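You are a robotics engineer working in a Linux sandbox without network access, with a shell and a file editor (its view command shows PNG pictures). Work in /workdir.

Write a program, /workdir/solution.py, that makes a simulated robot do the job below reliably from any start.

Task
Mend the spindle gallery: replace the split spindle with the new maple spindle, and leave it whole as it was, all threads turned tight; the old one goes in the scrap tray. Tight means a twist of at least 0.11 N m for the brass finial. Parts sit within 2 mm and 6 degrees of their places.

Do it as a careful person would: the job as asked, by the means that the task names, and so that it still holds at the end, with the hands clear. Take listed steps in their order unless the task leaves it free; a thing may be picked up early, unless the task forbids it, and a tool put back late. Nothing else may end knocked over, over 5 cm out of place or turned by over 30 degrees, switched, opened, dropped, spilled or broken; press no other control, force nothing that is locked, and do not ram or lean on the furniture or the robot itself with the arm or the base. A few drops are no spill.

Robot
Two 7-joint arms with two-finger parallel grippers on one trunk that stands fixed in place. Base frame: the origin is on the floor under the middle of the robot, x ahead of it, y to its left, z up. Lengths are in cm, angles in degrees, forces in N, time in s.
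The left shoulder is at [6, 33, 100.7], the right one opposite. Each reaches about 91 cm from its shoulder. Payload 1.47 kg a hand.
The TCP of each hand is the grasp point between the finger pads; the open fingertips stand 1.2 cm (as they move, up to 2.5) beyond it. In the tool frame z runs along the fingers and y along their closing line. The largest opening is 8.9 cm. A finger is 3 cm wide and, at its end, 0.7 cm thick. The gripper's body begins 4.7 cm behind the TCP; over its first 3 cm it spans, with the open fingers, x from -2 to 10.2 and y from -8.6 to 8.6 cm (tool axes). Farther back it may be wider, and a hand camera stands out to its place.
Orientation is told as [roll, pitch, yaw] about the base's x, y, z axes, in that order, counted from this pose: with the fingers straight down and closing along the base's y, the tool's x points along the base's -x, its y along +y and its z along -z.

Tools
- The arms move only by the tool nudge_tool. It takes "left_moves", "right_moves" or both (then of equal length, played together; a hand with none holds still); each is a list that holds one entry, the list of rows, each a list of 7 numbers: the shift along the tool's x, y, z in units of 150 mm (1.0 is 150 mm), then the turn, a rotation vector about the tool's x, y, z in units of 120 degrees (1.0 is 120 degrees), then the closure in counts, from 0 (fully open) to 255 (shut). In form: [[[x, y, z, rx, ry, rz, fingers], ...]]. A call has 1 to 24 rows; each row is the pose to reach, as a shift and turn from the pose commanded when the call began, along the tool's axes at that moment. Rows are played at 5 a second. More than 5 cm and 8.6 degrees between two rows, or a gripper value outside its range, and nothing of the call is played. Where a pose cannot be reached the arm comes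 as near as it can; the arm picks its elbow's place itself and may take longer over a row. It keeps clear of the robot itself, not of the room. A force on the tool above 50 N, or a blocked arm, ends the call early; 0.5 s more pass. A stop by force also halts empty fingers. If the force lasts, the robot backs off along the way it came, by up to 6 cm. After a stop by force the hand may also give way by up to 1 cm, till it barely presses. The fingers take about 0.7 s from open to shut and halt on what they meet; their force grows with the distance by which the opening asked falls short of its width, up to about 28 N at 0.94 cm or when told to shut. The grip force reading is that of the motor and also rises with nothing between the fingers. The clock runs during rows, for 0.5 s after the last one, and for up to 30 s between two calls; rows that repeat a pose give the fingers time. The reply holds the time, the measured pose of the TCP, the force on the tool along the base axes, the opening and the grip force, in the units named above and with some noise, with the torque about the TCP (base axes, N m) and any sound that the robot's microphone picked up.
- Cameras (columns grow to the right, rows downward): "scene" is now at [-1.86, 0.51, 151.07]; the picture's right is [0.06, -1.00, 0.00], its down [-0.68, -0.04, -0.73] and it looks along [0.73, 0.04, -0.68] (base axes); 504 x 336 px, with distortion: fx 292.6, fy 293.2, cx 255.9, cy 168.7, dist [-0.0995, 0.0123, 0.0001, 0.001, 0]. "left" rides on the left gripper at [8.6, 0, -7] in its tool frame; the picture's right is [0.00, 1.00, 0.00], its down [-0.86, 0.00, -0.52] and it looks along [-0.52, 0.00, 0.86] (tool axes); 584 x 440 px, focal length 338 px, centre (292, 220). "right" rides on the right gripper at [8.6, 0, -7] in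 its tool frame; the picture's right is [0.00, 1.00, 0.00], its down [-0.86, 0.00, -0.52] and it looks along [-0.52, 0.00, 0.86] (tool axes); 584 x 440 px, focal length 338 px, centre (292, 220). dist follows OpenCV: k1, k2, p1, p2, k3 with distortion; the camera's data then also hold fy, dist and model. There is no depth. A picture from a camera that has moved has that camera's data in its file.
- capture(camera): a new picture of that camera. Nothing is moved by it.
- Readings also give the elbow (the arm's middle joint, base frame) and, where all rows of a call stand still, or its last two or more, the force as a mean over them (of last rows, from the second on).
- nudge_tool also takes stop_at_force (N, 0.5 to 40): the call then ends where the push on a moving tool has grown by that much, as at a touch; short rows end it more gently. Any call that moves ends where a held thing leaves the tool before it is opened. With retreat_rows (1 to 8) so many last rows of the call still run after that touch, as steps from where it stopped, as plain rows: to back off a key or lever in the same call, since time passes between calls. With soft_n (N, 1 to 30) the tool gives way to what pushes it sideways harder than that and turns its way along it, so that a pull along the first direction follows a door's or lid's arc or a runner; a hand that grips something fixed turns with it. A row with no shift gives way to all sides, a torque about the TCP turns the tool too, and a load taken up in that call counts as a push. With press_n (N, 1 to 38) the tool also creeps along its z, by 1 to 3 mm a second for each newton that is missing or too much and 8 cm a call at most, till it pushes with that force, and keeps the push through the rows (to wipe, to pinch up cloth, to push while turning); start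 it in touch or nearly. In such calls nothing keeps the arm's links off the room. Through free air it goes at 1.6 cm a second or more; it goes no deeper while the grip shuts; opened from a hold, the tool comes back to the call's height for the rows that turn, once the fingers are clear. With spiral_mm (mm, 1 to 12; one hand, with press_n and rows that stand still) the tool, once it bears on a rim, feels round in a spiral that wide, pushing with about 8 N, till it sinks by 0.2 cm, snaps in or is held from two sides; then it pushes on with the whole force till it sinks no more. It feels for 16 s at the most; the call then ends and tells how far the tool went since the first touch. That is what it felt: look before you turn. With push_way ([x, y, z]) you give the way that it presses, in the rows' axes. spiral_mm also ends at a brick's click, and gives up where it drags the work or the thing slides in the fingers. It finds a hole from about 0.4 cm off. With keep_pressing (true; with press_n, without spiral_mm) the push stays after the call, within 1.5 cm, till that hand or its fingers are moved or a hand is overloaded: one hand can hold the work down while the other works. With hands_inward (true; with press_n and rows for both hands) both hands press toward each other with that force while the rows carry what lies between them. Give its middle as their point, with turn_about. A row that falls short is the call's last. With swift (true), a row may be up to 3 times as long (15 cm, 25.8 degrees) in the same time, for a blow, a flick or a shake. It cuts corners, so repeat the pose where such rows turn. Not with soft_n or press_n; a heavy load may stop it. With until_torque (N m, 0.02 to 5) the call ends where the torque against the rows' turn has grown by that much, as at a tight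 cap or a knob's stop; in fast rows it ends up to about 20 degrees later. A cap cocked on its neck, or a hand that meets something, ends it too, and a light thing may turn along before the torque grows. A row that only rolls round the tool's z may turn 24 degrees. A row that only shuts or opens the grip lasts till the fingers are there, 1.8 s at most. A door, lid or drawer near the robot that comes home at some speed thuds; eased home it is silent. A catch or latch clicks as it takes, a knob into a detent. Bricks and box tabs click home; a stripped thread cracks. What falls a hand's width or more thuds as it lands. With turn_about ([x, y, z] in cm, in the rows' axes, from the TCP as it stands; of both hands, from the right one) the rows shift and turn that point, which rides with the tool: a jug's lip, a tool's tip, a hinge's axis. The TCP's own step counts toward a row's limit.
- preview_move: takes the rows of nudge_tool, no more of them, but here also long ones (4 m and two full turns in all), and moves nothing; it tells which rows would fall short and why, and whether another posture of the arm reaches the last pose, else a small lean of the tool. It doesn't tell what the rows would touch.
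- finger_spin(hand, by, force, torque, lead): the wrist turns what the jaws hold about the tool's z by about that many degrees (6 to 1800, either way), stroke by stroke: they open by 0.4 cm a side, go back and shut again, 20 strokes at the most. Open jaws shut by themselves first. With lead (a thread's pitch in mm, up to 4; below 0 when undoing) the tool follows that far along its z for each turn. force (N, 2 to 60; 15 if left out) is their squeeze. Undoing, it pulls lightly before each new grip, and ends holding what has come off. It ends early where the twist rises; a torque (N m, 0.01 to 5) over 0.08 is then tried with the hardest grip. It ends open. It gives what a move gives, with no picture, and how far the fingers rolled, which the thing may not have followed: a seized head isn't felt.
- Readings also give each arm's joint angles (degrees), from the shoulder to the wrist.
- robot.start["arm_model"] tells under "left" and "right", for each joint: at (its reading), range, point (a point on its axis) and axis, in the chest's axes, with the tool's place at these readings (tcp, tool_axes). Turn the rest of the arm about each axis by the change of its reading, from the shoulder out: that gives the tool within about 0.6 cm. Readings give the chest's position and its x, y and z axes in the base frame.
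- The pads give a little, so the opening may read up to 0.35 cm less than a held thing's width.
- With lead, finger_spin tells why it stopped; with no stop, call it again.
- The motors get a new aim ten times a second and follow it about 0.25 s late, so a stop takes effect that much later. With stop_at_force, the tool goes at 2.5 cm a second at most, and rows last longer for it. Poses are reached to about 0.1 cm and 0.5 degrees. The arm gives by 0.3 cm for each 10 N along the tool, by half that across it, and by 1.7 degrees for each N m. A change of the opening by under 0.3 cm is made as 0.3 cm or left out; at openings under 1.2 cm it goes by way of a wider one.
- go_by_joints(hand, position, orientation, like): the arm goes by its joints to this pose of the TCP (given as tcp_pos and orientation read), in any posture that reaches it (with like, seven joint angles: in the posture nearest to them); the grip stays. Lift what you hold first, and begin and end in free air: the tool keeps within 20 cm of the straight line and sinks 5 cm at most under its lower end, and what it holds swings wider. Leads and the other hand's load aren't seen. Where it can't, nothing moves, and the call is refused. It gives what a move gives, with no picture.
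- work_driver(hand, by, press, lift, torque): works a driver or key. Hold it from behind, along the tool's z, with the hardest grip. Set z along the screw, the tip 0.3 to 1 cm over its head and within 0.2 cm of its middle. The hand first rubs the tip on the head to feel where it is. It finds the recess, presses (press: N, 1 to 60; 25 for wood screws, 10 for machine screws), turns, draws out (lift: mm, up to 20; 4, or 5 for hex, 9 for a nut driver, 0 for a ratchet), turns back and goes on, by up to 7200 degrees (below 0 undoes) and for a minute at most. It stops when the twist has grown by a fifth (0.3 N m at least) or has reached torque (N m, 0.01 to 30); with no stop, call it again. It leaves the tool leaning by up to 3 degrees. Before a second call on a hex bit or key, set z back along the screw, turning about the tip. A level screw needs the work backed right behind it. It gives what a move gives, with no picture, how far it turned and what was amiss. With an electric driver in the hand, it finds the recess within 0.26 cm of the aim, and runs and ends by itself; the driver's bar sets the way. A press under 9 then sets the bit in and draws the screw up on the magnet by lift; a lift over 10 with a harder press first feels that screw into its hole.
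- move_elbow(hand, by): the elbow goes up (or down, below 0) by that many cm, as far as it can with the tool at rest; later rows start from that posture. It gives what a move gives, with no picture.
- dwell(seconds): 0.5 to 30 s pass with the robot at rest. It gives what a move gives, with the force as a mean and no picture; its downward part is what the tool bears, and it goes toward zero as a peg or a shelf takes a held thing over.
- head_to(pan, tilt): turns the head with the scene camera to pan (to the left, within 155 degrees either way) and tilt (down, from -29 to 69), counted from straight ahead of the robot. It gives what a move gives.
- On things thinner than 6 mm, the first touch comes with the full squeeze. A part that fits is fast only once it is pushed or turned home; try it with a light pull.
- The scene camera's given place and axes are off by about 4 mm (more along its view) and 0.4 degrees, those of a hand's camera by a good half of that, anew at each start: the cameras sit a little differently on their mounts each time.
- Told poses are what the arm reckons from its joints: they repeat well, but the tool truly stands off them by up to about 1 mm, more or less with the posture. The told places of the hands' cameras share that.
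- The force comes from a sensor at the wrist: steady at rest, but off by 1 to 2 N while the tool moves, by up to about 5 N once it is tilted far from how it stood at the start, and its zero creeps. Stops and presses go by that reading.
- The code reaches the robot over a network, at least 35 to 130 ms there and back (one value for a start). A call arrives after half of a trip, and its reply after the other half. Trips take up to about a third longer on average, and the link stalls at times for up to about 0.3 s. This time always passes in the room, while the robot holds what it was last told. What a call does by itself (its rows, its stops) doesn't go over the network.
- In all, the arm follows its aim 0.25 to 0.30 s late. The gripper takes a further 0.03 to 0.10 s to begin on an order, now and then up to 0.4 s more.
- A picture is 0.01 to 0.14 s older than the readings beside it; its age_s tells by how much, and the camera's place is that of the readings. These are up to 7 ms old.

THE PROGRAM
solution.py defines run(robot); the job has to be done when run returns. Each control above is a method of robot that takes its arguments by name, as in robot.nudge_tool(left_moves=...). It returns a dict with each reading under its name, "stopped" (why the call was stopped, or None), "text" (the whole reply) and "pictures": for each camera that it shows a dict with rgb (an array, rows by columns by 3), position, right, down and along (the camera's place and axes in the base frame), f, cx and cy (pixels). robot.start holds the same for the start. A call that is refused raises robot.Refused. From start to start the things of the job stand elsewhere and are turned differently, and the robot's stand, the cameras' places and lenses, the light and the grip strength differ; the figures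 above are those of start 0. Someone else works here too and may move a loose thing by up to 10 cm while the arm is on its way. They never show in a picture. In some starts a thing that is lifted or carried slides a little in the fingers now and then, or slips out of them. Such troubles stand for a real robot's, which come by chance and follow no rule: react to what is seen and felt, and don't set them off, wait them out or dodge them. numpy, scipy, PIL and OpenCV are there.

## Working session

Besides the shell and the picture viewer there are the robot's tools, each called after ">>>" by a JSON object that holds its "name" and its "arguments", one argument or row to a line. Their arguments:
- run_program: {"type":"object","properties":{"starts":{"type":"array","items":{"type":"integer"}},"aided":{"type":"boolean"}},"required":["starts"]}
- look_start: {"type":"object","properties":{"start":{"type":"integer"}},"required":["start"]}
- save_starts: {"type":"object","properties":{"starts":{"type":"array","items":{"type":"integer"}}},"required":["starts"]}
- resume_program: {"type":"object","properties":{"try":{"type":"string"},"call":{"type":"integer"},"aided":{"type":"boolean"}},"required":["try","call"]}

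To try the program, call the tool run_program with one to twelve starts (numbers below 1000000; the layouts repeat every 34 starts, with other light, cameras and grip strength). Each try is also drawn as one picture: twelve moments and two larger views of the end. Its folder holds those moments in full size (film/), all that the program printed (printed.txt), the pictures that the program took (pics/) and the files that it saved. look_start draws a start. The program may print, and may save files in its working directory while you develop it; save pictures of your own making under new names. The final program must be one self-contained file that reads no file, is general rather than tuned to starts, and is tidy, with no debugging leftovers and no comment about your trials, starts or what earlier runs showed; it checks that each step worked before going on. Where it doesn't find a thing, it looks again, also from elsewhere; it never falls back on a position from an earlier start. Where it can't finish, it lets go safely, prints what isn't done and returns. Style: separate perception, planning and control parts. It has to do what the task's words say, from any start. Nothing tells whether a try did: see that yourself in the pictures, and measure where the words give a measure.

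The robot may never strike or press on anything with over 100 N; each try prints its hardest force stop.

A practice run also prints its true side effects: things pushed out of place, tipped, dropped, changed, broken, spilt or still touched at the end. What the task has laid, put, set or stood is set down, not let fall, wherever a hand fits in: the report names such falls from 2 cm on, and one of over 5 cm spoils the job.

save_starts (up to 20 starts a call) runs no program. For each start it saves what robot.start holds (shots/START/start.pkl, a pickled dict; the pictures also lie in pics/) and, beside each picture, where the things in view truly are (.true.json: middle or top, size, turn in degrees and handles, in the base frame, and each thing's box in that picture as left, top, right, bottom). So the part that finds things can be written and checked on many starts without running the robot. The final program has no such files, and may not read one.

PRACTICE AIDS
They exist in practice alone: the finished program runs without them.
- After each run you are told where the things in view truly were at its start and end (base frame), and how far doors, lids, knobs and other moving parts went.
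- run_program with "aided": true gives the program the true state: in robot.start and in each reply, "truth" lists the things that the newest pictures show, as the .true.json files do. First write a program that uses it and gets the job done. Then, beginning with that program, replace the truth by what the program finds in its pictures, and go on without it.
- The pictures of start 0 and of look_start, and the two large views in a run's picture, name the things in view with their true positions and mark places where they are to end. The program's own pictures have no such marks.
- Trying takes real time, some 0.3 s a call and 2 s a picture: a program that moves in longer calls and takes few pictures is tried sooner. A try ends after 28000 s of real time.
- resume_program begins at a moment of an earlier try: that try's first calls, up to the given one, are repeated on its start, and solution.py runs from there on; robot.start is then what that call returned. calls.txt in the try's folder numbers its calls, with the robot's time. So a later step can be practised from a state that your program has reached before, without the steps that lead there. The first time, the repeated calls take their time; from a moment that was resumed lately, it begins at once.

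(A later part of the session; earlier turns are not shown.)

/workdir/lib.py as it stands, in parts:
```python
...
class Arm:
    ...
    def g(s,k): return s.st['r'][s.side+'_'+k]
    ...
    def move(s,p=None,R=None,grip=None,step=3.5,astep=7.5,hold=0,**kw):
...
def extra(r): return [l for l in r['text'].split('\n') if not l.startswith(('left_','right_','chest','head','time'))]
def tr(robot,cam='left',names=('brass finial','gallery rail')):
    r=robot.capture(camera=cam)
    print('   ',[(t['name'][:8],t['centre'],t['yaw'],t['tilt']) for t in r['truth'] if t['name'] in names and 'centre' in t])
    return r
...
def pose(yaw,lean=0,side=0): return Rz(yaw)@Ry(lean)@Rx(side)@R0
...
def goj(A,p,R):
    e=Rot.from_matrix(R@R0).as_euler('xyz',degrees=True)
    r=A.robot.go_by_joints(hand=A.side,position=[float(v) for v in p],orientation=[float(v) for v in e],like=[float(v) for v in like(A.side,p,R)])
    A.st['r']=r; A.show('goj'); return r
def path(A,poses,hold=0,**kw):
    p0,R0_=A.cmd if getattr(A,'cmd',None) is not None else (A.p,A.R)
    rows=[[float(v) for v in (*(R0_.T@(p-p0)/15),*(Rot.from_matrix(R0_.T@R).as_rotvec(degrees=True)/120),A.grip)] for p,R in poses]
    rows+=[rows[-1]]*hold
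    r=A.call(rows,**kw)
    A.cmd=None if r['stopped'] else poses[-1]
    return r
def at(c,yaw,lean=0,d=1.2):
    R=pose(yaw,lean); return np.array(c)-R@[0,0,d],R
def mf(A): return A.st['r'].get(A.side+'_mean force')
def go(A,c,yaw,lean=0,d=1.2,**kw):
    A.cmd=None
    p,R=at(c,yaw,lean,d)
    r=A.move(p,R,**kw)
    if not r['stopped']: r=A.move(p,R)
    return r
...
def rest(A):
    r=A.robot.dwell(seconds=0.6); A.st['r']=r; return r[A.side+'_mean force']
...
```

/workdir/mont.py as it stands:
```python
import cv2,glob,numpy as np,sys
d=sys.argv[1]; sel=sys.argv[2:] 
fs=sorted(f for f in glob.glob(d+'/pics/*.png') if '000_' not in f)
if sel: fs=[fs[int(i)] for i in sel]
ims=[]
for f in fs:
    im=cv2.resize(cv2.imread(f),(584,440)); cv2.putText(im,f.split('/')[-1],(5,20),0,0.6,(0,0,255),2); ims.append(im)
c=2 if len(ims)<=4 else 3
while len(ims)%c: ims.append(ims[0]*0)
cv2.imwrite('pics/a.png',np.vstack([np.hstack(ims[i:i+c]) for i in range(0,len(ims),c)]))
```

```bash
cd /workdir; cat runs/015_start0/printed.txt
```

```text
goj t 5.5 [55.06, 19.97, 107.97] [-0.1, -0.1, -89.8] F [0.1, -0.2, -0.2] T [0.03, 0.01, 0.01] w 8.88 0.2 q [22.3, 5.9, -8.1, 91.4, 1.0, 82.8, 104.4] None
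first [-0.05  0.07  0.12  0.1  -0.2  -0.4 ]
 rest [-0.06  0.02  0.05 -0.   -0.2  -0.4 ]
 rest [-0.05  0.03  0.04 -0.   -0.2  -0.4 ]
 again [-0.04  0.02  0.02 -0.    0.3   0.1 ]
 again [-0.02 -0.01  0.03  0.   -0.3   0.1 ]
 again [ 0.    0.   -0.03  0.   -0.2   0.1 ]
 again [ 0.01  0.01 -0.05 -0.    0.3   0.1 ]
 down [ 0.03  0.01 -0.03 -0.    0.3   0.1 ] [-0.3, 0.0, -0.1]
 down [ 0.03  0.01 -0.07 -0.    0.3   0.1 ] [-0.4, -0.1, -0.2]
 down [ 0.06 -0.01 -0.07 -0.    0.3   0.1 ] [-0.2, -0.4, -0.1]
 x+.03 [ 0.06 -0.01 -0.05 -0.    0.3   0.1 ]
 x+.03 [ 0.06 -0.01 -0.05 -0.    0.3   0.1 ]
 x+.03 [ 0.16  0.   -0.07 -0.    0.3   0.1 ]
 x+.03 [ 0.15  0.   -0.08 -0.    0.3   0.1 ]
 x-.03 [ 0.15  0.   -0.08 -0.    0.3   0.1 ]
 x-.03 [ 0.15  0.   -0.08 -0.    0.3   0.1 ]
 x-.03 [ 0.05  0.   -0.07 -0.    0.3   0.1 ]
 x-.03 [ 0.05  0.   -0.07 -0.    0.3   0.1 ]
first [ 0.01  0.    0.04  0.1  -0.   -0.4 ]
 rest [-0.01 -0.02  0.08  0.1  -0.1  -0.4 ]
 rest [-0.01 -0.02  0.07  0.1  -0.1  -0.4 ]
 again [-0.05 -0.02 -0.04  0.1  -0.1   0.1 ]
 again [ 0.09 -0.01 -0.01  0.1  -0.1   0.1 ]
 again [-0.01 -0.02 -0.04 -0.4   0.4   0.1 ]
 again [-0.05  0.01  0.07  0.1  -0.1   0.1 ]
 down [-0.01 -0.02  0.    0.1   0.    0.1 ] [-0.5, -0.2, -0.2]
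 down [ 0.   -0.03  0.1   0.1  -0.1   0.1 ] [-0.3, -0.1, -0.3]
 down [ 0.03  0.01  0.06  0.1  -0.1   0.1 ] [-0.1, 0.2, 0.1]
 x+.03 [ 0.03  0.02  0.06  0.1  -0.1   0.1 ]
 x+.03 [ 0.03  0.02  0.06  0.1  -0.1   0.1 ]
 x+.03 [ 0.03  0.02  0.06  0.1  -0.1   0.1 ]
 x+.03 [ 0.11  0.03  0.06  0.1  -0.1   0.1 ]
 x-.03 [ 0.11  0.02  0.06  0.1  -0.1   0.1 ]
 x-.03 [ 0.02  0.01  0.06  0.1  -0.1   0.1 ]
 x-.03 [ 0.02  0.01  0.05  0.1  -0.1   0.1 ]
 x-.03 [ 0.02  0.01  0.05  0.1  -0.1   0.1 ]
first [-0.03  0.03  0.07  0.1  -0.1   0.1 ]
 rest [-0.03  0.03  0.06  0.1  -0.1   0.1 ]
 rest [-0.03  0.03  0.06  0.1  -0.1   0.1 ]
 again [-0.03  0.01 -0.06  0.1  -0.1  -0.4 ]
 again [0.07 0.07 0.09 0.1  0.4  0.1 ]
 again [-0.02 -0.08 -0.05  0.1  -0.1   0.1 ]
 again [-0.04  0.01 -0.03 -0.4  -0.1   0.1 ]
 down [-0.01  0.02 -0.06 -0.4  -0.1   0.1 ] [-0.5, -0.6, -0.4]
 down [ 0.01  0.    0.02 -0.4  -0.1   0.1 ] [-0.1, 0.0, -0.3]
 down [ 0.    0.03 -0.02 -0.4  -0.1   0.1 ] [-0.4, 0.0, 0.0]
 x+.03 [ 0.    0.03 -0.01 -0.4  -0.1   0.1 ]
 x+.03 [ 0.    0.03 -0.01 -0.4  -0.1   0.1 ]
 x+.03 [ 0.11  0.03  0.01 -0.4  -0.1   0.1 ]
 x+.03 [ 0.11  0.03  0.   -0.4  -0.1   0.1 ]
 x-.03 [ 0.11  0.03  0.   -0.4  -0.1   0.1 ]
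 x-.03 [ 0.11  0.03  0.   -0.4  -0.1   0.1 ]
 x-.03 [-0.01  0.02 -0.01 -0.4  -0.1   0.1 ]
 x-.03 [ 0.    0.02  0.01 -0.4  -0.1   0.1 ]
```

```bash
cd /workdir; cat > body.py <<'E'
def run(robot):
    np.set_printoptions(precision=2,suppress=True)
    st={'r':robot.start}
    L=Arm(robot,'left',st); Rr=Arm(robot,'right',st)
    G=np.array([54.95,11.1,0.])
    F=G+[0,-12.8,93.3]
    A=Rr
    A.grip=150
    go(A,F,-60)
    tight=False
    for k in range(22):
        A.grip=255; path(A,[at(F,-60)],hold=4)
        r=path(A,[at(F-[0,0,0.0333*i/16],-60-7.5*i) for i in range(1,17)],hold=2,until_torque=0.07); F=F-[0,0,0.0333]
        print(k,A.g('orientation'),mf(A),A.g('wrist_torque'),A.g('width'),(r['stopped'] or '')[:90])
        if r['stopped']: tight=True; break
        if k%6==0: tr(robot,'right')
        A.grip=150; path(A,[at(F,-180)],hold=3)
        path(A,[at(F,-180+20*i) for i in range(1,7)])
    tr(robot,'right')
    y=A.g('orientation')[2]; y=y-360 if y>0 else y
    for k in range(30):
        y-=2
        r=path(A,[at(F,y)],hold=2); print(A.g('orientation'),mf(A),A.g('wrist_torque'),A.g('width'),A.g('gripper_force'),extra(r)[1:])
        if k%5==4: tr(robot,'right')
E
cat lib.py body.py > solution.py
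```

```text
(no output)
```

>>> {"name": "resume_program", "arguments": {
  "try": "runs/009_start2",
  "call": 117,
  "aided": true
}}

```text
start 2: the program ran to its end; ended at 741 s after 116 calls; force stops 0; side effects: rail finial2 is still touched; picture: runs/016_start2/film.png
truly, at the start (base frame, cm): maple spindle middle [55.0, 19.5, 86.1], turned -90.0 degrees; new maple spindle middle [52.0, 34.5, 85.1], turned -90.0 degrees; maple spindle middle [55.0, 11.0, 86.1], turned -90.0 degrees; maple spindle middle [55.0, 6.7, 86.1], turned -90.0 degrees; maple spindle middle [55.0, 2.5, 86.1], turned -90.0 degrees; gallery rail middle [55.0, 11.0, 90.3], turned -90.0 degrees; brass finial middle [55.0, 23.8, 92.7], turned -90.0 degrees; brass finial middle [55.0, -1.8, 92.7], turned -90.0 degrees; split spindle middle [55.0, 15.2, 86.1], turned -90.0 degrees; scrap tray top [52.0, -13.5, 80.4], turned -90.0 degrees; gallery base middle [55.0, 11.0, 86.3], turned -90.0 degrees; lid middle [70.5, -15.5, 99.3], turned -110.0 degrees; scrap tray middle [52.0, -13.5, 81.2], turned -90.0 degrees
truly, at the end (base frame, cm): maple spindle middle [55.1, 19.5, 86.1], turned -90.0 degrees; new maple spindle middle [52.0, 34.5, 85.1], turned -90.0 degrees; maple spindle middle [55.0, 11.0, 86.1], turned -90.0 degrees; maple spindle middle [55.0, 6.8, 86.1], turned -90.0 degrees; maple spindle middle [55.0, 2.6, 86.1], turned -90.0 degrees; gallery rail middle [55.0, 11.0, 90.3], turned -90.0 degrees; brass finial middle [46.0, 30.1, 81.7], turned -142.0 degrees; brass finial middle [54.9, -1.7, 92.7], turned -141.0 degrees; split spindle middle [55.0, 15.3, 86.1], turned -90.0 degrees; scrap tray top [52.0, -13.5, 80.4], turned -90.0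 degrees; gallery base middle [55.0, 11.1, 86.3], turned -90.0 degrees; scrap tray middle [52.0, -13.5, 81.2], turned -90.0 degrees; raw test board middle [68.5, 2.5, 80.7], turned -88.0 degrees; honey dye bottle middle [70.5, -15.5, 89.9], turned -110.0 degrees; lid middle [70.5, -15.5, 99.3], turned -110.0 degrees; sanding block middle [68.5, 21.0, 81.5], turned -82.0 degrees

[-0.3, 0.1, -111.5] [-0.89, 2.06, 2.86] [-0.04, 0.02, 0.1] 2.2 25.6 []
[-0.2, 0.0, -113.6] [-0.39, 1.65, 2.52] [-0.09, -0.01, 0.12] 2.2 26.1 []
[-0.2, 0.0, -115.5] [-0.43, 1.46, 2.77] [-0.01, 0.06, 0.12] 2.2 26.0 []
[-0.2, 0.0, -117.4] [-0.92, 1.37, 2.95] [-0.01, 0.02, 0.13] 2.2 25.5 []
[-0.2, 0.0, -119.7] [-0.96, 1.5, 2.95] [-0.01, 0.0, 0.15] 2.2 25.8 []
    [('gallery ', [55.0, 11.1, 90.3], -90.0, 0), ('brass fi', [46.0, 30.1, 81.7], -142.0, 0), ('brass fi', [54.9, -1.7, 92.7], -133.0, 0)]
[-0.3, 0.0, -121.5] [-1.17, 1.75, 2.95] [-0.16, -0.02, 0.2] 2.24 25.8 []
[-0.3, 0.0, -123.3] [-0.99, 1.35, 2.75] [0.01, -0.05, 0.15] 2.24 26.2 []
[-0.1, 0.3, -125.6] [-1.05, 1.68, 2.65] [-0.21, -0.03, 0.21] 2.24 25.6 []
[0.0, 0.2, -127.5] [-1.35, 0.95, 2.8] [0.02, 0.04, 0.17] 2.24 25.9 []
[-0.1, 0.2, -129.4] [-1.97, 0.49, 3.24] [-0.1, 0.03, 0.27] 2.24 25.6 []
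    [('gallery ', [55.1, 11.1, 90.3], -90.0, 0), ('brass fi', [46.0, 30.1, 81.7], -142.0, 0), ('brass fi', [54.9, -1.7, 92.7], -139.0, 0)]
[-0.1, 0.1, -131.6] [-2.3, 0.34, 3.1] [0.01, 0.05, 0.17] 2.28 25.7 []
[-0.2, 0.1, -133.3] [-1.3, 1.32, 3.01] [-0.01, -0.01, 0.15] 2.28 25.9 []
[-0.2, 0.0, -135.5] [-1.26, 1.29, 2.89] [-0.11, -0.01, 0.23] 2.28 25.9 []
[-0.2, 0.0, -137.3] [-1.04, 1.26, 2.56] [-0.16, 0.01, 0.18] 2.28 25.8 []
[-0.2, 0.0, -139.4] [-1.08, 1.32, 2.62] [0.06, 0.02, 0.1] 2.28 25.5 []
    [('gallery ', [55.0, 11.0, 90.3], -90.0, 0), ('brass fi', [46.0, 30.1, 81.7], -142.0, 0), ('brass fi', [54.9, -1.7, 92.7], -140.0, 0)]
[-0.2, 0.0, -141.5] [-1.57, 1.21, 2.79] [-0.03, 0.03, 0.18] 2.28 26.1 []
[-0.2, 0.0, -143.5] [-1.03, 1.54, 2.78] [-0.01, 0.03, 0.13] 2.28 25.7 []
[-0.2, 0.0, -145.6] [-1.05, 1.43, 2.51] [0.01, 0.02, 0.08] 2.28 26.3 []
[-0.2, -0.1, -147.6] [-1.73, 1.15, 0.75] [-0.11, 0.0, 0.11] 2.24 25.9 []
[-0.2, 0.0, -149.5] [-0.41, 0.99, 0.25] [0.03, -0.01, 0.03] 2.24 26.0 []
    [('gallery ', [55.0, 11.0, 90.3], -90.0, 0), ('brass fi', [46.0, 30.1, 81.7], -142.0, 0), ('brass fi', [54.9, -1.7, 92.7], -140.0, 0)]
[-0.2, 0.0, -151.6] [-0.05, 0.75, -0.01] [0.0, 0.03, 0.07] 2.24 25.8 []
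[-0.2, 0.0, -153.5] [0.23, 0.53, -0.17] [-0.13, -0.01, 0.09] 2.2 25.9 []
[-0.2, 0.0, -155.6] [0.19, 0.39, -0.05] [0.1, 0.02, 0.07] 2.2 25.8 []
[-0.2, 0.1, -157.5] [0.16, 0.41, -0.15] [0.07, 0.01, 0.11] 2.24 26.0 []
[-0.2, 0.1, -159.2] [0.27, 0.33, -0.1] [-0.26, 0.02, 0.24] 2.24 26.3 []
    [('gallery ', [55.0, 11.0, 90.3], -90.0, 0), ('brass fi', [46.0, 30.1, 81.7], -142.0, 0), ('brass fi', [54.9, -1.7, 92.7], -141.0, 0)]
```

```bash
cd /workdir; cat runs/016_start2/printed.txt| sed "s/('brass fi', \[46.0[^)]*)//"
```

```text
0 [0.0, -0.1, 179.9] [0.31, 0.04, -0.08] [0.01, 0.0, -0.01] 2.2 
    [('gallery ', [54.9, 11.1, 90.3], -90.0, 0), , ('brass fi', [54.9, -1.7, 93.3], 166.0, 0)]
1 [-0.2, 0.0, 179.9] [0.34, 0.05, -0.03] [-0.04, 0.05, -0.03] 2.2 
2 [0.0, 0.1, 179.8] [0.2, -0.15, 0.17] [-0.02, 0.07, 0.0] 2.2 
3 [-0.1, -0.1, -180.0] [0.04, -0.14, 0.0] [-0.02, -0.03, -0.02] 2.2 
4 [-0.1, 0.0, 179.8] [0.31, -0.61, 0.12] [-0.03, 0.01, -0.02] 2.2 
5 [-0.1, 0.0, 179.9] [2.03, 0.41, 2.79] [-0.04, -0.11, -0.02] 2.2 
6 [-0.1, -0.1, 179.8] [0.4, -0.1, 0.15] [-0.01, -0.01, -0.03] 2.2 
    [('gallery ', [54.9, 11.1, 90.3], -90.0, 0), , ('brass fi', [54.9, -1.7, 93.1], 163.0, 0)]
7 [0.0, -0.1, 180.0] [0.36, -0.05, 0.1] [-0.08, 0.02, -0.03] 2.2 
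8 [0.0, -0.2, 179.9] [0.12, -0.43, -0.01] [-0.09, -0.02, 0.0] 2.2 
9 [0.0, 0.1, 180.0] [0.18, 0.11, 0.14] [-0.04, -0.04, -0.01] 2.2 
10 [0.0, -0.1, 179.8] [0.04, 0.03, 0.08] [-0.06, -0.02, 0.01] 2.2 
11 [-0.1, -0.1, 179.8] [0.63, 0.05, 0.0] [-0.03, 0.05, -0.02] 2.24 
12 [-0.1, -0.1, 180.0] [0.19, 0.19, -0.12] [-0.03, 0.0, -0.02] 2.24 
    [('gallery ', [54.9, 11.1, 90.3], -90.0, 0), , ('brass fi', [54.9, -1.7, 92.9], 163.0, 0)]
13 [-0.2, -0.1, 179.9] [0.39, 0.11, -0.12] [-0.05, 0.02, -0.01] 2.24 
14 [-0.1, -0.1, 179.8] [0.01, 0.13, 0.14] [-0.02, -0.01, -0.02] 2.24 
15 [-0.1, -0.1, 180.0] [0.03, 0.14, -0.25] [-0.03, -0.04, -0.01] 2.24 
16 [0.0, -0.2, 179.7] [0.23, -1.15, 0.17] [-0.15, -0.02, -0.02] 2.24 
17 [-0.1, 0.1, -180.0] [0.35, 0.1, -0.02] [-0.04, 0.04, -0.03] 2.24 
18 [-0.1, -0.2, -99.8] None [-0.11, 0.0, -0.06] 2.24 stopped in row 7 (right hand): the torque grew by the amount asked; the commanded pose is 
    [('gallery ', [55.0, 11.1, 90.3], -90.0, 0), , ('brass fi', [54.9, -1.7, 92.7], -117.0, 0)]
[-0.1, -0.1, -101.6] [0.15, 1.73, 1.75] [-0.03, 0.05, 0.05] 2.24 26.2 []
[-0.2, -0.1, -103.5] [-0.32, 2.92, 2.23] [-0.02, -0.03, 0.06] 2.24 25.8 []
[-0.2, 0.0, -105.7] [-0.26, 2.27, 2.72] [-0.03, 0.03, 0.08] 2.24 25.6 []
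[-0.2, 0.1, -107.8] [-0.7, 2.0, 2.59] [-0.04, 0.02, 0.07] 2.2 25.5 []
[-0.3, 0.1, -109.8] [-0.87, 2.12, 2.9] [-0.06, 0.02, 0.1] 2.2 25.7 []
    [('gallery ', [55.0, 11.1, 90.3], -90.0, 0), , ('brass fi', [54.9, -1.7, 92.7], -126.0, 0)]
[-0.3, 0.1, -111.5] [-0.89, 2.06, 2.86] [-0.04, 0.02, 0.1] 2.2 25.6 []
[-0.2, 0.0, -113.6] [-0.39, 1.65, 2.52] [-0.09, -0.01, 0.12] 2.2 26.1 []
[-0.2, 0.0, -115.5] [-0.43, 1.46, 2.77] [-0.01, 0.06, 0.12] 2.2 26.0 []
[-0.2, 0.0, -117.4] [-0.92, 1.37, 2.95] [-0.01, 0.02, 0.13] 2.2 25.5 []
[-0.2, 0.0, -119.7] [-0.96, 1.5, 2.95] [-0.01, 0.0, 0.15] 2.2 25.8 []
    [('gallery ', [55.0, 11.1, 90.3], -90.0, 0), , ('brass fi', [54.9, -1.7, 92.7], -133.0, 0)]
[-0.3, 0.0, -121.5] [-1.17, 1.75, 2.95] [-0.16, -0.02, 0.2] 2.24 25.8 []
[-0.3, 0.0, -123.3] [-0.99, 1.35, 2.75] [0.01, -0.05, 0.15] 2.24 26.2 []
[-0.1, 0.3, -125.6] [-1.05, 1.68, 2.65] [-0.21, -0.03, 0.21] 2.24 25.6 []
[0.0, 0.2, -127.5] [-1.35, 0.95, 2.8] [0.02, 0.04, 0.17] 2.24 25.9 []
[-0.1, 0.2, -129.4] [-1.97, 0.49, 3.24] [-0.1, 0.03, 0.27] 2.24 25.6 []
    [('gallery ', [55.1, 11.1, 90.3], -90.0, 0), , ('brass fi', [54.9, -1.7, 92.7], -139.0, 0)]
[-0.1, 0.1, -131.6] [-2.3, 0.34, 3.1] [0.01, 0.05, 0.17] 2.28 25.7 []
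[-0.2, 0.1, -133.3] [-1.3, 1.32, 3.01] [-0.01, -0.01, 0.15] 2.28 25.9 []
[-0.2, 0.0, -135.5] [-1.26, 1.29, 2.89] [-0.11, -0.01, 0.23] 2.28 25.9 []
[-0.2, 0.0, -137.3] [-1.04, 1.26, 2.56] [-0.16, 0.01, 0.18] 2.28 25.8 []
[-0.2, 0.0, -139.4] [-1.08, 1.32, 2.62] [0.06, 0.02, 0.1] 2.28 25.5 []
    [('gallery ', [55.0, 11.0, 90.3], -90.0, 0), , ('brass fi', [54.9, -1.7, 92.7], -140.0, 0)]
[-0.2, 0.0, -141.5] [-1.57, 1.21, 2.79] [-0.03, 0.03, 0.18] 2.28 26.1 []
[-0.2, 0.0, -143.5] [-1.03, 1.54, 2.78] [-0.01, 0.03, 0.13] 2.28 25.7 []
[-0.2, 0.0, -145.6] [-1.05, 1.43, 2.51] [0.01, 0.02, 0.08] 2.28 26.3 []
[-0.2, -0.1, -147.6] [-1.73, 1.15, 0.75] [-0.11, 0.0, 0.11] 2.24 25.9 []
[-0.2, 0.0, -149.5] [-0.41, 0.99, 0.25] [0.03, -0.01, 0.03] 2.24 26.0 []
    [('gallery ', [55.0, 11.0, 90.3], -90.0, 0), , ('brass fi', [54.9, -1.7, 92.7], -140.0, 0)]
[-0.2, 0.0, -151.6] [-0.05, 0.75, -0.01] [0.0, 0.03, 0.07] 2.24 25.8 []
[-0.2, 0.0, -153.5] [0.23, 0.53, -0.17] [-0.13, -0.01, 0.09] 2.2 25.9 []
[-0.2, 0.0, -155.6] [0.19, 0.39, -0.05] [0.1, 0.02, 0.07] 2.2 25.8 []
[-0.2, 0.1, -157.5] [0.16, 0.41, -0.15] [0.07, 0.01, 0.11] 2.24 26.0 []
[-0.2, 0.1, -159.2] [0.27, 0.33, -0.1] [-0.26, 0.02, 0.24] 2.24 26.3 []
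    [('gallery ', [55.0, 11.0, 90.3], -90.0, 0), , ('brass fi', [54.9, -1.7, 92.7], -141.0, 0)]
```

```bash
cd /workdir; cat > body.py <<'E'
def run(robot):
    np.set_printoptions(precision=2,suppress=True)
    st={'r':robot.start}
    L=Arm(robot,'left',st); Rr=Arm(robot,'right',st)
    G=np.array([65,6,0.]); log=[]
    def cap(A):
        rest(A); r=robot.capture(camera=A.side); log.append((A.side,A.p,A.R,A.g('width'),A.g('joint angles'),r['pictures'][A.side]))
    Rr.move([40,-50,112]); L.move([40,40,112])
    robot.capture(camera='scene')
    A=L
    goj(A,[50,25,110],pose(180))
    for c,y,l in [([-4,6,106],180,0),([-2,12.8,99],180,0),([0,12.8,98],120,0),([0,12.8,98],60,0),([-3,12.8,98],10,0),([0,12.8,98],90,0),([0,12.8,98],180,0),([0,12.8,98],240,0),([0,12.8,98],300,0),
                  ([0,3,99],270,0),([0,8,101],270,0),([-8,8,101],270,0),([-6,0,102],180,31),([-2,8,98],165,45),([-8,16,95],170,62),([-9,23.5,90],170,62),([-8,12.8,96],170,62),([-5,12.8,104],170,10)]:
        go(A,G+c,y,l); cap(A)
    go(A,G+[-11,10,100],270); 
    for g in (0,110,150,175,190,215,255):
        A.move(grip=g,hold=4); go(A,G+[-11,10,82.2],270); f0=np.array(rest(A))
        cap(A)
        A.move(*at(G+[-11,10,79],270),step=0.1,stop_at_force=5); print(g,A.g('width'),A.p,np.array(rest(A))-f0)
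        go(A,G+[-11,10,82.5],270)
    A.move(grip=0); go(A,G+[-11,10,104],270); go(A,[42,45,108],200)
    A=Rr
    goj(A,[50,-25,110],pose(180))
    for c,y,l in [([-6,-8,104],180,0),([0,-12.8,98],180,0),([0,-12.8,98],120,0),([0,-12.8,98],60,0),([0,-12.8,98],180,0),([0,-12.8,98],240,0),([0,-12.8,98],300,0),([0,-12.8,98],200,25),([-6,-24.5,100],190,30),([-3,-24.5,95],190,45)]:
        go(A,G+c,y,l); cap(A)
    import pickle; pickle.dump(log,open('log.pkl','wb'))
E
cat lib.py body.py > solution.py
```

```text
(no output)
```

>>> {"name": "run_program", "arguments": {
  "starts": [8,17,24],
  "aided": true
}}

```text
start 8: the program ran to its end; ended at 235 s after 194 calls; force stops 0; side effects: none; picture: runs/017_start8/film.png
truly, at the start (base frame, cm): maple spindle middle [65.0, 14.5, 86.1], turned -90.0 degrees; new maple spindle middle [62.0, 29.5, 85.1], turned -90.0 degrees; maple spindle middle [65.0, 6.0, 86.1], turned -90.0 degrees; maple spindle middle [65.0, 1.7, 86.1], turned -90.0 degrees; maple spindle middle [65.0, -2.5, 86.1], turned -90.0 degrees; gallery rail middle [65.0, 6.0, 90.3], turned -90.0 degrees; brass finial middle [65.0, 18.8, 92.7], turned -90.0 degrees; brass finial middle [65.0, -6.8, 92.7], turned -90.0 degrees; split spindle middle [65.0, 10.2, 86.1], turned -90.0 degrees; scrap tray top [62.0, -18.5, 80.4], turned -90.0 degrees; scrap tray middle [62.0, -18.5, 81.2], turned -90.0 degrees
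truly, at the end (base frame, cm): maple spindle middle [65.0, 14.5, 86.1], turned -90.0 degrees; new maple spindle middle [62.0, 29.5, 85.1], turned -90.0 degrees; maple spindle middle [65.0, 6.0, 86.1], turned -90.0 degrees; maple spindle middle [65.0, 1.7, 86.1], turned -90.0 degrees; maple spindle middle [65.0, -2.5, 86.1], turned -90.0 degrees; gallery rail middle [65.0, 6.0, 90.3], turned -90.0 degrees; brass finial middle [65.0, 18.8, 92.7], turned -90.0 degrees; brass finial middle [65.0, -6.8, 92.7], turned -90.0 degrees; split spindle middle [65.0, 10.2, 86.1], turned -90.0 degrees; scrap tray top [62.0, -18.5, 80.4], turned -90.0 degrees; scrap tray middle [62.0, -18.5, 81.2], turned -90.0 degrees; lid middle [80.5, -20.5, 99.3], turned -110.0 degrees; honey dye bottle middle [80.5, -20.5, 89.9], turned -110.0 degrees; raw test board middle [78.5, -2.5, 80.7], turned -88.0 degrees; gallery base middle [65.0, 6.0, 86.3], turned -90.0 degrees; funnel middle [94.5, -17.5, 85.0], turned -90.0 degrees
goj t 9.2 [50.05, 24.99, 110.04] [-0.1, -0.1, -180.0] F [0.1, -0.3, -0.2] T [0.05, 0.01, 0.0] w 8.87 0.1 q [14.5, -5.7, -3.9, 101.3, -0.4, 84.4, 10.7] None
0 8.87 [54.08 16.   81.36] [-0.45 -0.24  0.74]
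110 5.08 [54.04 16.06 82.41] [-0.19  0.06  0.25]
150 3.69 [54.07 16.07 82.56] [-0.41  0.24  0.45]
175 2.79 [54.03 16.01 82.6 ] [0.05 0.24 0.35]
190 2.29 [54.08 16.03 82.63] [-0.22 -0.12  0.27]
215 1.4 [54.08 16.04 82.64] [-0.11 -0.07  0.6 ]
255 0.0 [54.05 15.98 82.54] [0.07 0.24 0.  ]
goj t 188.5 [50.0, -25.0, 109.99] [-0.1, 0.3, 179.9] F [0.0, -0.5, -0.1] T [0.06, 0.01, -0.01] w 8.87 0.1 q [14.8, -6.1, -4.2, 101.9, -0.4, 83.9, 10.8] None

start 17: the program ran to its end; ended at 244 s after 195 calls; force stops 0; side effects: none; picture: runs/017_start17/film.png
truly, at the start (base frame, cm): maple spindle middle [65.0, 14.5, 86.1], turned -90.0 degrees; new maple spindle middle [62.0, 29.5, 85.1], turned -90.0 degrees; maple spindle middle [65.0, 6.0, 86.1], turned -90.0 degrees; maple spindle middle [65.0, 1.7, 86.1], turned -90.0 degrees; maple spindle middle [65.0, -2.5, 86.1], turned -90.0 degrees; gallery rail middle [65.0, 6.0, 90.3], turned -90.0 degrees; brass finial middle [65.0, 18.8, 92.7], turned -90.0 degrees; brass finial middle [65.0, -6.8, 92.7], turned -90.0 degrees; split spindle middle [65.0, 10.2, 86.1], turned -90.0 degrees; scrap tray top [62.0, -18.5, 80.4], turned -90.0 degrees; scrap tray middle [62.0, -18.5, 81.2], turned -90.0 degrees; gallery base middle [65.0, 6.0, 86.3], turned -90.0 degrees
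truly, at the end (base frame, cm): maple spindle middle [65.0, 14.5, 86.1], turned -90.0 degrees; new maple spindle middle [62.0, 29.5, 85.1], turned -90.0 degrees; maple spindle middle [65.0, 6.0, 86.1], turned -90.0 degrees; maple spindle middle [65.0, 1.7, 86.1], turned -90.0 degrees; maple spindle middle [65.0, -2.5, 86.1], turned -90.0 degrees; gallery rail middle [65.0, 6.0, 90.3], turned -90.0 degrees; brass finial middle [65.0, 18.8, 92.7], turned -90.0 degrees; brass finial middle [65.0, -6.8, 92.7], turned -90.0 degrees; split spindle middle [65.0, 10.2, 86.1], turned -90.0 degrees; scrap tray top [62.0, -18.5, 80.4], turned -90.0 degrees; scrap tray middle [62.0, -18.5, 81.2], turned -90.0 degrees; lid middle [80.5, -20.5, 99.3], turned -110.0 degrees; honey dye bottle middle [80.5, -20.5, 89.9], turned -110.0 degrees; raw test board middle [78.5, -2.5, 80.7], turned -88.0 degrees; gallery base middle [65.0, 6.0, 86.3], turned -90.0 degrees; funnel middle [94.5, -17.5, 85.0], turned -90.0 degrees
goj t 9.6 [50.05, 25.0, 109.99] [-0.1, 0.1, -179.8] F [0.0, 0.0, 0.0] T [-0.02, 0.01, -0.01] w 8.88 0.1 q [16.5, -5.8, -5.8, 101.5, -0.7, 84.2, 11.0] None
0 8.88 [54.08 16.04 81.26] [0.05 0.19 0.17]
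110 5.08 [54.04 16.05 82.28] [-0.32  0.15  0.44]
150 3.68 [54.04 15.93 82.46] [-0.25 -0.01  0.33]
175 2.8 [54.06 15.98 82.51] [-0.21 -0.18  0.37]
190 2.28 [54.07 15.97 82.53] [-0.03  0.05  0.18]
215 1.4 [54.03 15.94 82.55] [-0.14  0.03  0.28]
255 0.0 [54.   15.99 82.43] [-0.07  0.14  0.19]
goj t 197.0 [50.07, -24.96, 109.98] [0.1, -0.1, -179.9] F [0.6, 0.0, -0.1] T [0.01, 0.08, 0.01] w 8.88 0.1 q [15.3, -5.6, -4.6, 101.3, -0.5, 84.4, 10.7] None

start 24: the program ran to its end; ended at 233 s after 195 calls; force stops 0; side effects: none; picture: runs/017_start24/film.png
truly, at the start (base frame, cm): maple spindle middle [65.0, 14.5, 86.1], turned -90.0 degrees; new maple spindle middle [62.0, 29.5, 85.1], turned -90.0 degrees; maple spindle middle [65.0, 6.0, 86.1], turned -90.0 degrees; maple spindle middle [65.0, 1.7, 86.1], turned -90.0 degrees; maple spindle middle [65.0, -2.5, 86.1], turned -90.0 degrees; gallery rail middle [65.0, 6.0, 90.3], turned -90.0 degrees; brass finial middle [65.0, 18.8, 92.7], turned -90.0 degrees; brass finial middle [65.0, -6.8, 92.7], turned -90.0 degrees; split spindle middle [65.0, 10.2, 86.1], turned -90.0 degrees; scrap tray top [62.0, -18.5, 80.4], turned -90.0 degrees; scrap tray middle [62.0, -18.5, 81.2], turned -90.0 degrees; gallery base middle [65.0, 6.0, 86.3], turned -90.0 degrees
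truly, at the end (base frame, cm): maple spindle middle [65.0, 14.5, 86.1], turned -90.0 degrees; new maple spindle middle [62.0, 29.5, 85.1], turned -90.0 degrees; maple spindle middle [65.0, 6.0, 86.1], turned -90.0 degrees; maple spindle middle [65.0, 1.7, 86.1], turned -90.0 degrees; maple spindle middle [65.0, -2.5, 86.1], turned -90.0 degrees; gallery rail middle [65.0, 6.0, 90.3], turned -90.0 degrees; brass finial middle [65.0, 18.8, 92.7], turned -90.0 degrees; brass finial middle [65.0, -6.8, 92.7], turned -90.0 degrees; split spindle middle [65.0, 10.2, 86.1], turned -90.0 degrees; scrap tray top [62.0, -18.5, 80.4], turned -90.0 degrees; scrap tray middle [62.0, -18.5, 81.2], turned -90.0 degrees; lid middle [80.5, -20.5, 99.3], turned -110.0 degrees; honey dye bottle middle [80.5, -20.5, 89.9], turned -110.0 degrees; raw test board middle [78.5, -2.5, 80.7], turned -88.0 degrees; gallery base middle [65.0, 6.0, 86.3], turned -90.0 degrees; funnel middle [94.5, -17.5, 85.0], turned -90.0 degrees
goj t 9.4 [50.02, 25.04, 109.99] [0.2, 0.1, 179.8] F [0.0, 0.3, 0.2] T [-0.05, 0.0, 0.0] w 8.88 0.0 q [13.0, -5.9, -2.7, 101.7, -0.1, 84.1, 10.2] None
0 8.88 [53.99 15.98 81.22] [-0.39 -0.01  0.87]
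110 5.08 [54.02 15.99 82.25] [-0.16 -0.13  0.67]
150 3.69 [53.98 16.   82.43] [0.19 0.02 0.13]
175 2.81 [54.03 15.98 82.49] [-0.31  0.39  0.58]
190 2.28 [54.02 15.99 82.53] [-0.18  0.22  0.57]
215 1.4 [54.03 16.   82.53] [-0.23 -0.02  0.58]
255 0.0 [54.   15.99 82.43] [-0.01  0.04  0.05]
goj t 188.2 [50.07, -25.02, 109.96] [0.0, -0.1, 179.9] F [0.3, 0.0, 0.0] T [-0.02, 0.04, 0.04] w 8.88 0.1 q [15.9, -5.6, -5.3, 101.3, -0.5, 84.4, 10.9] None
```

```bash
cd /workdir; python3 mont.py runs/017_start17 0 1 2 13 14 15 16 17 -1
```

```text
(no output)
```

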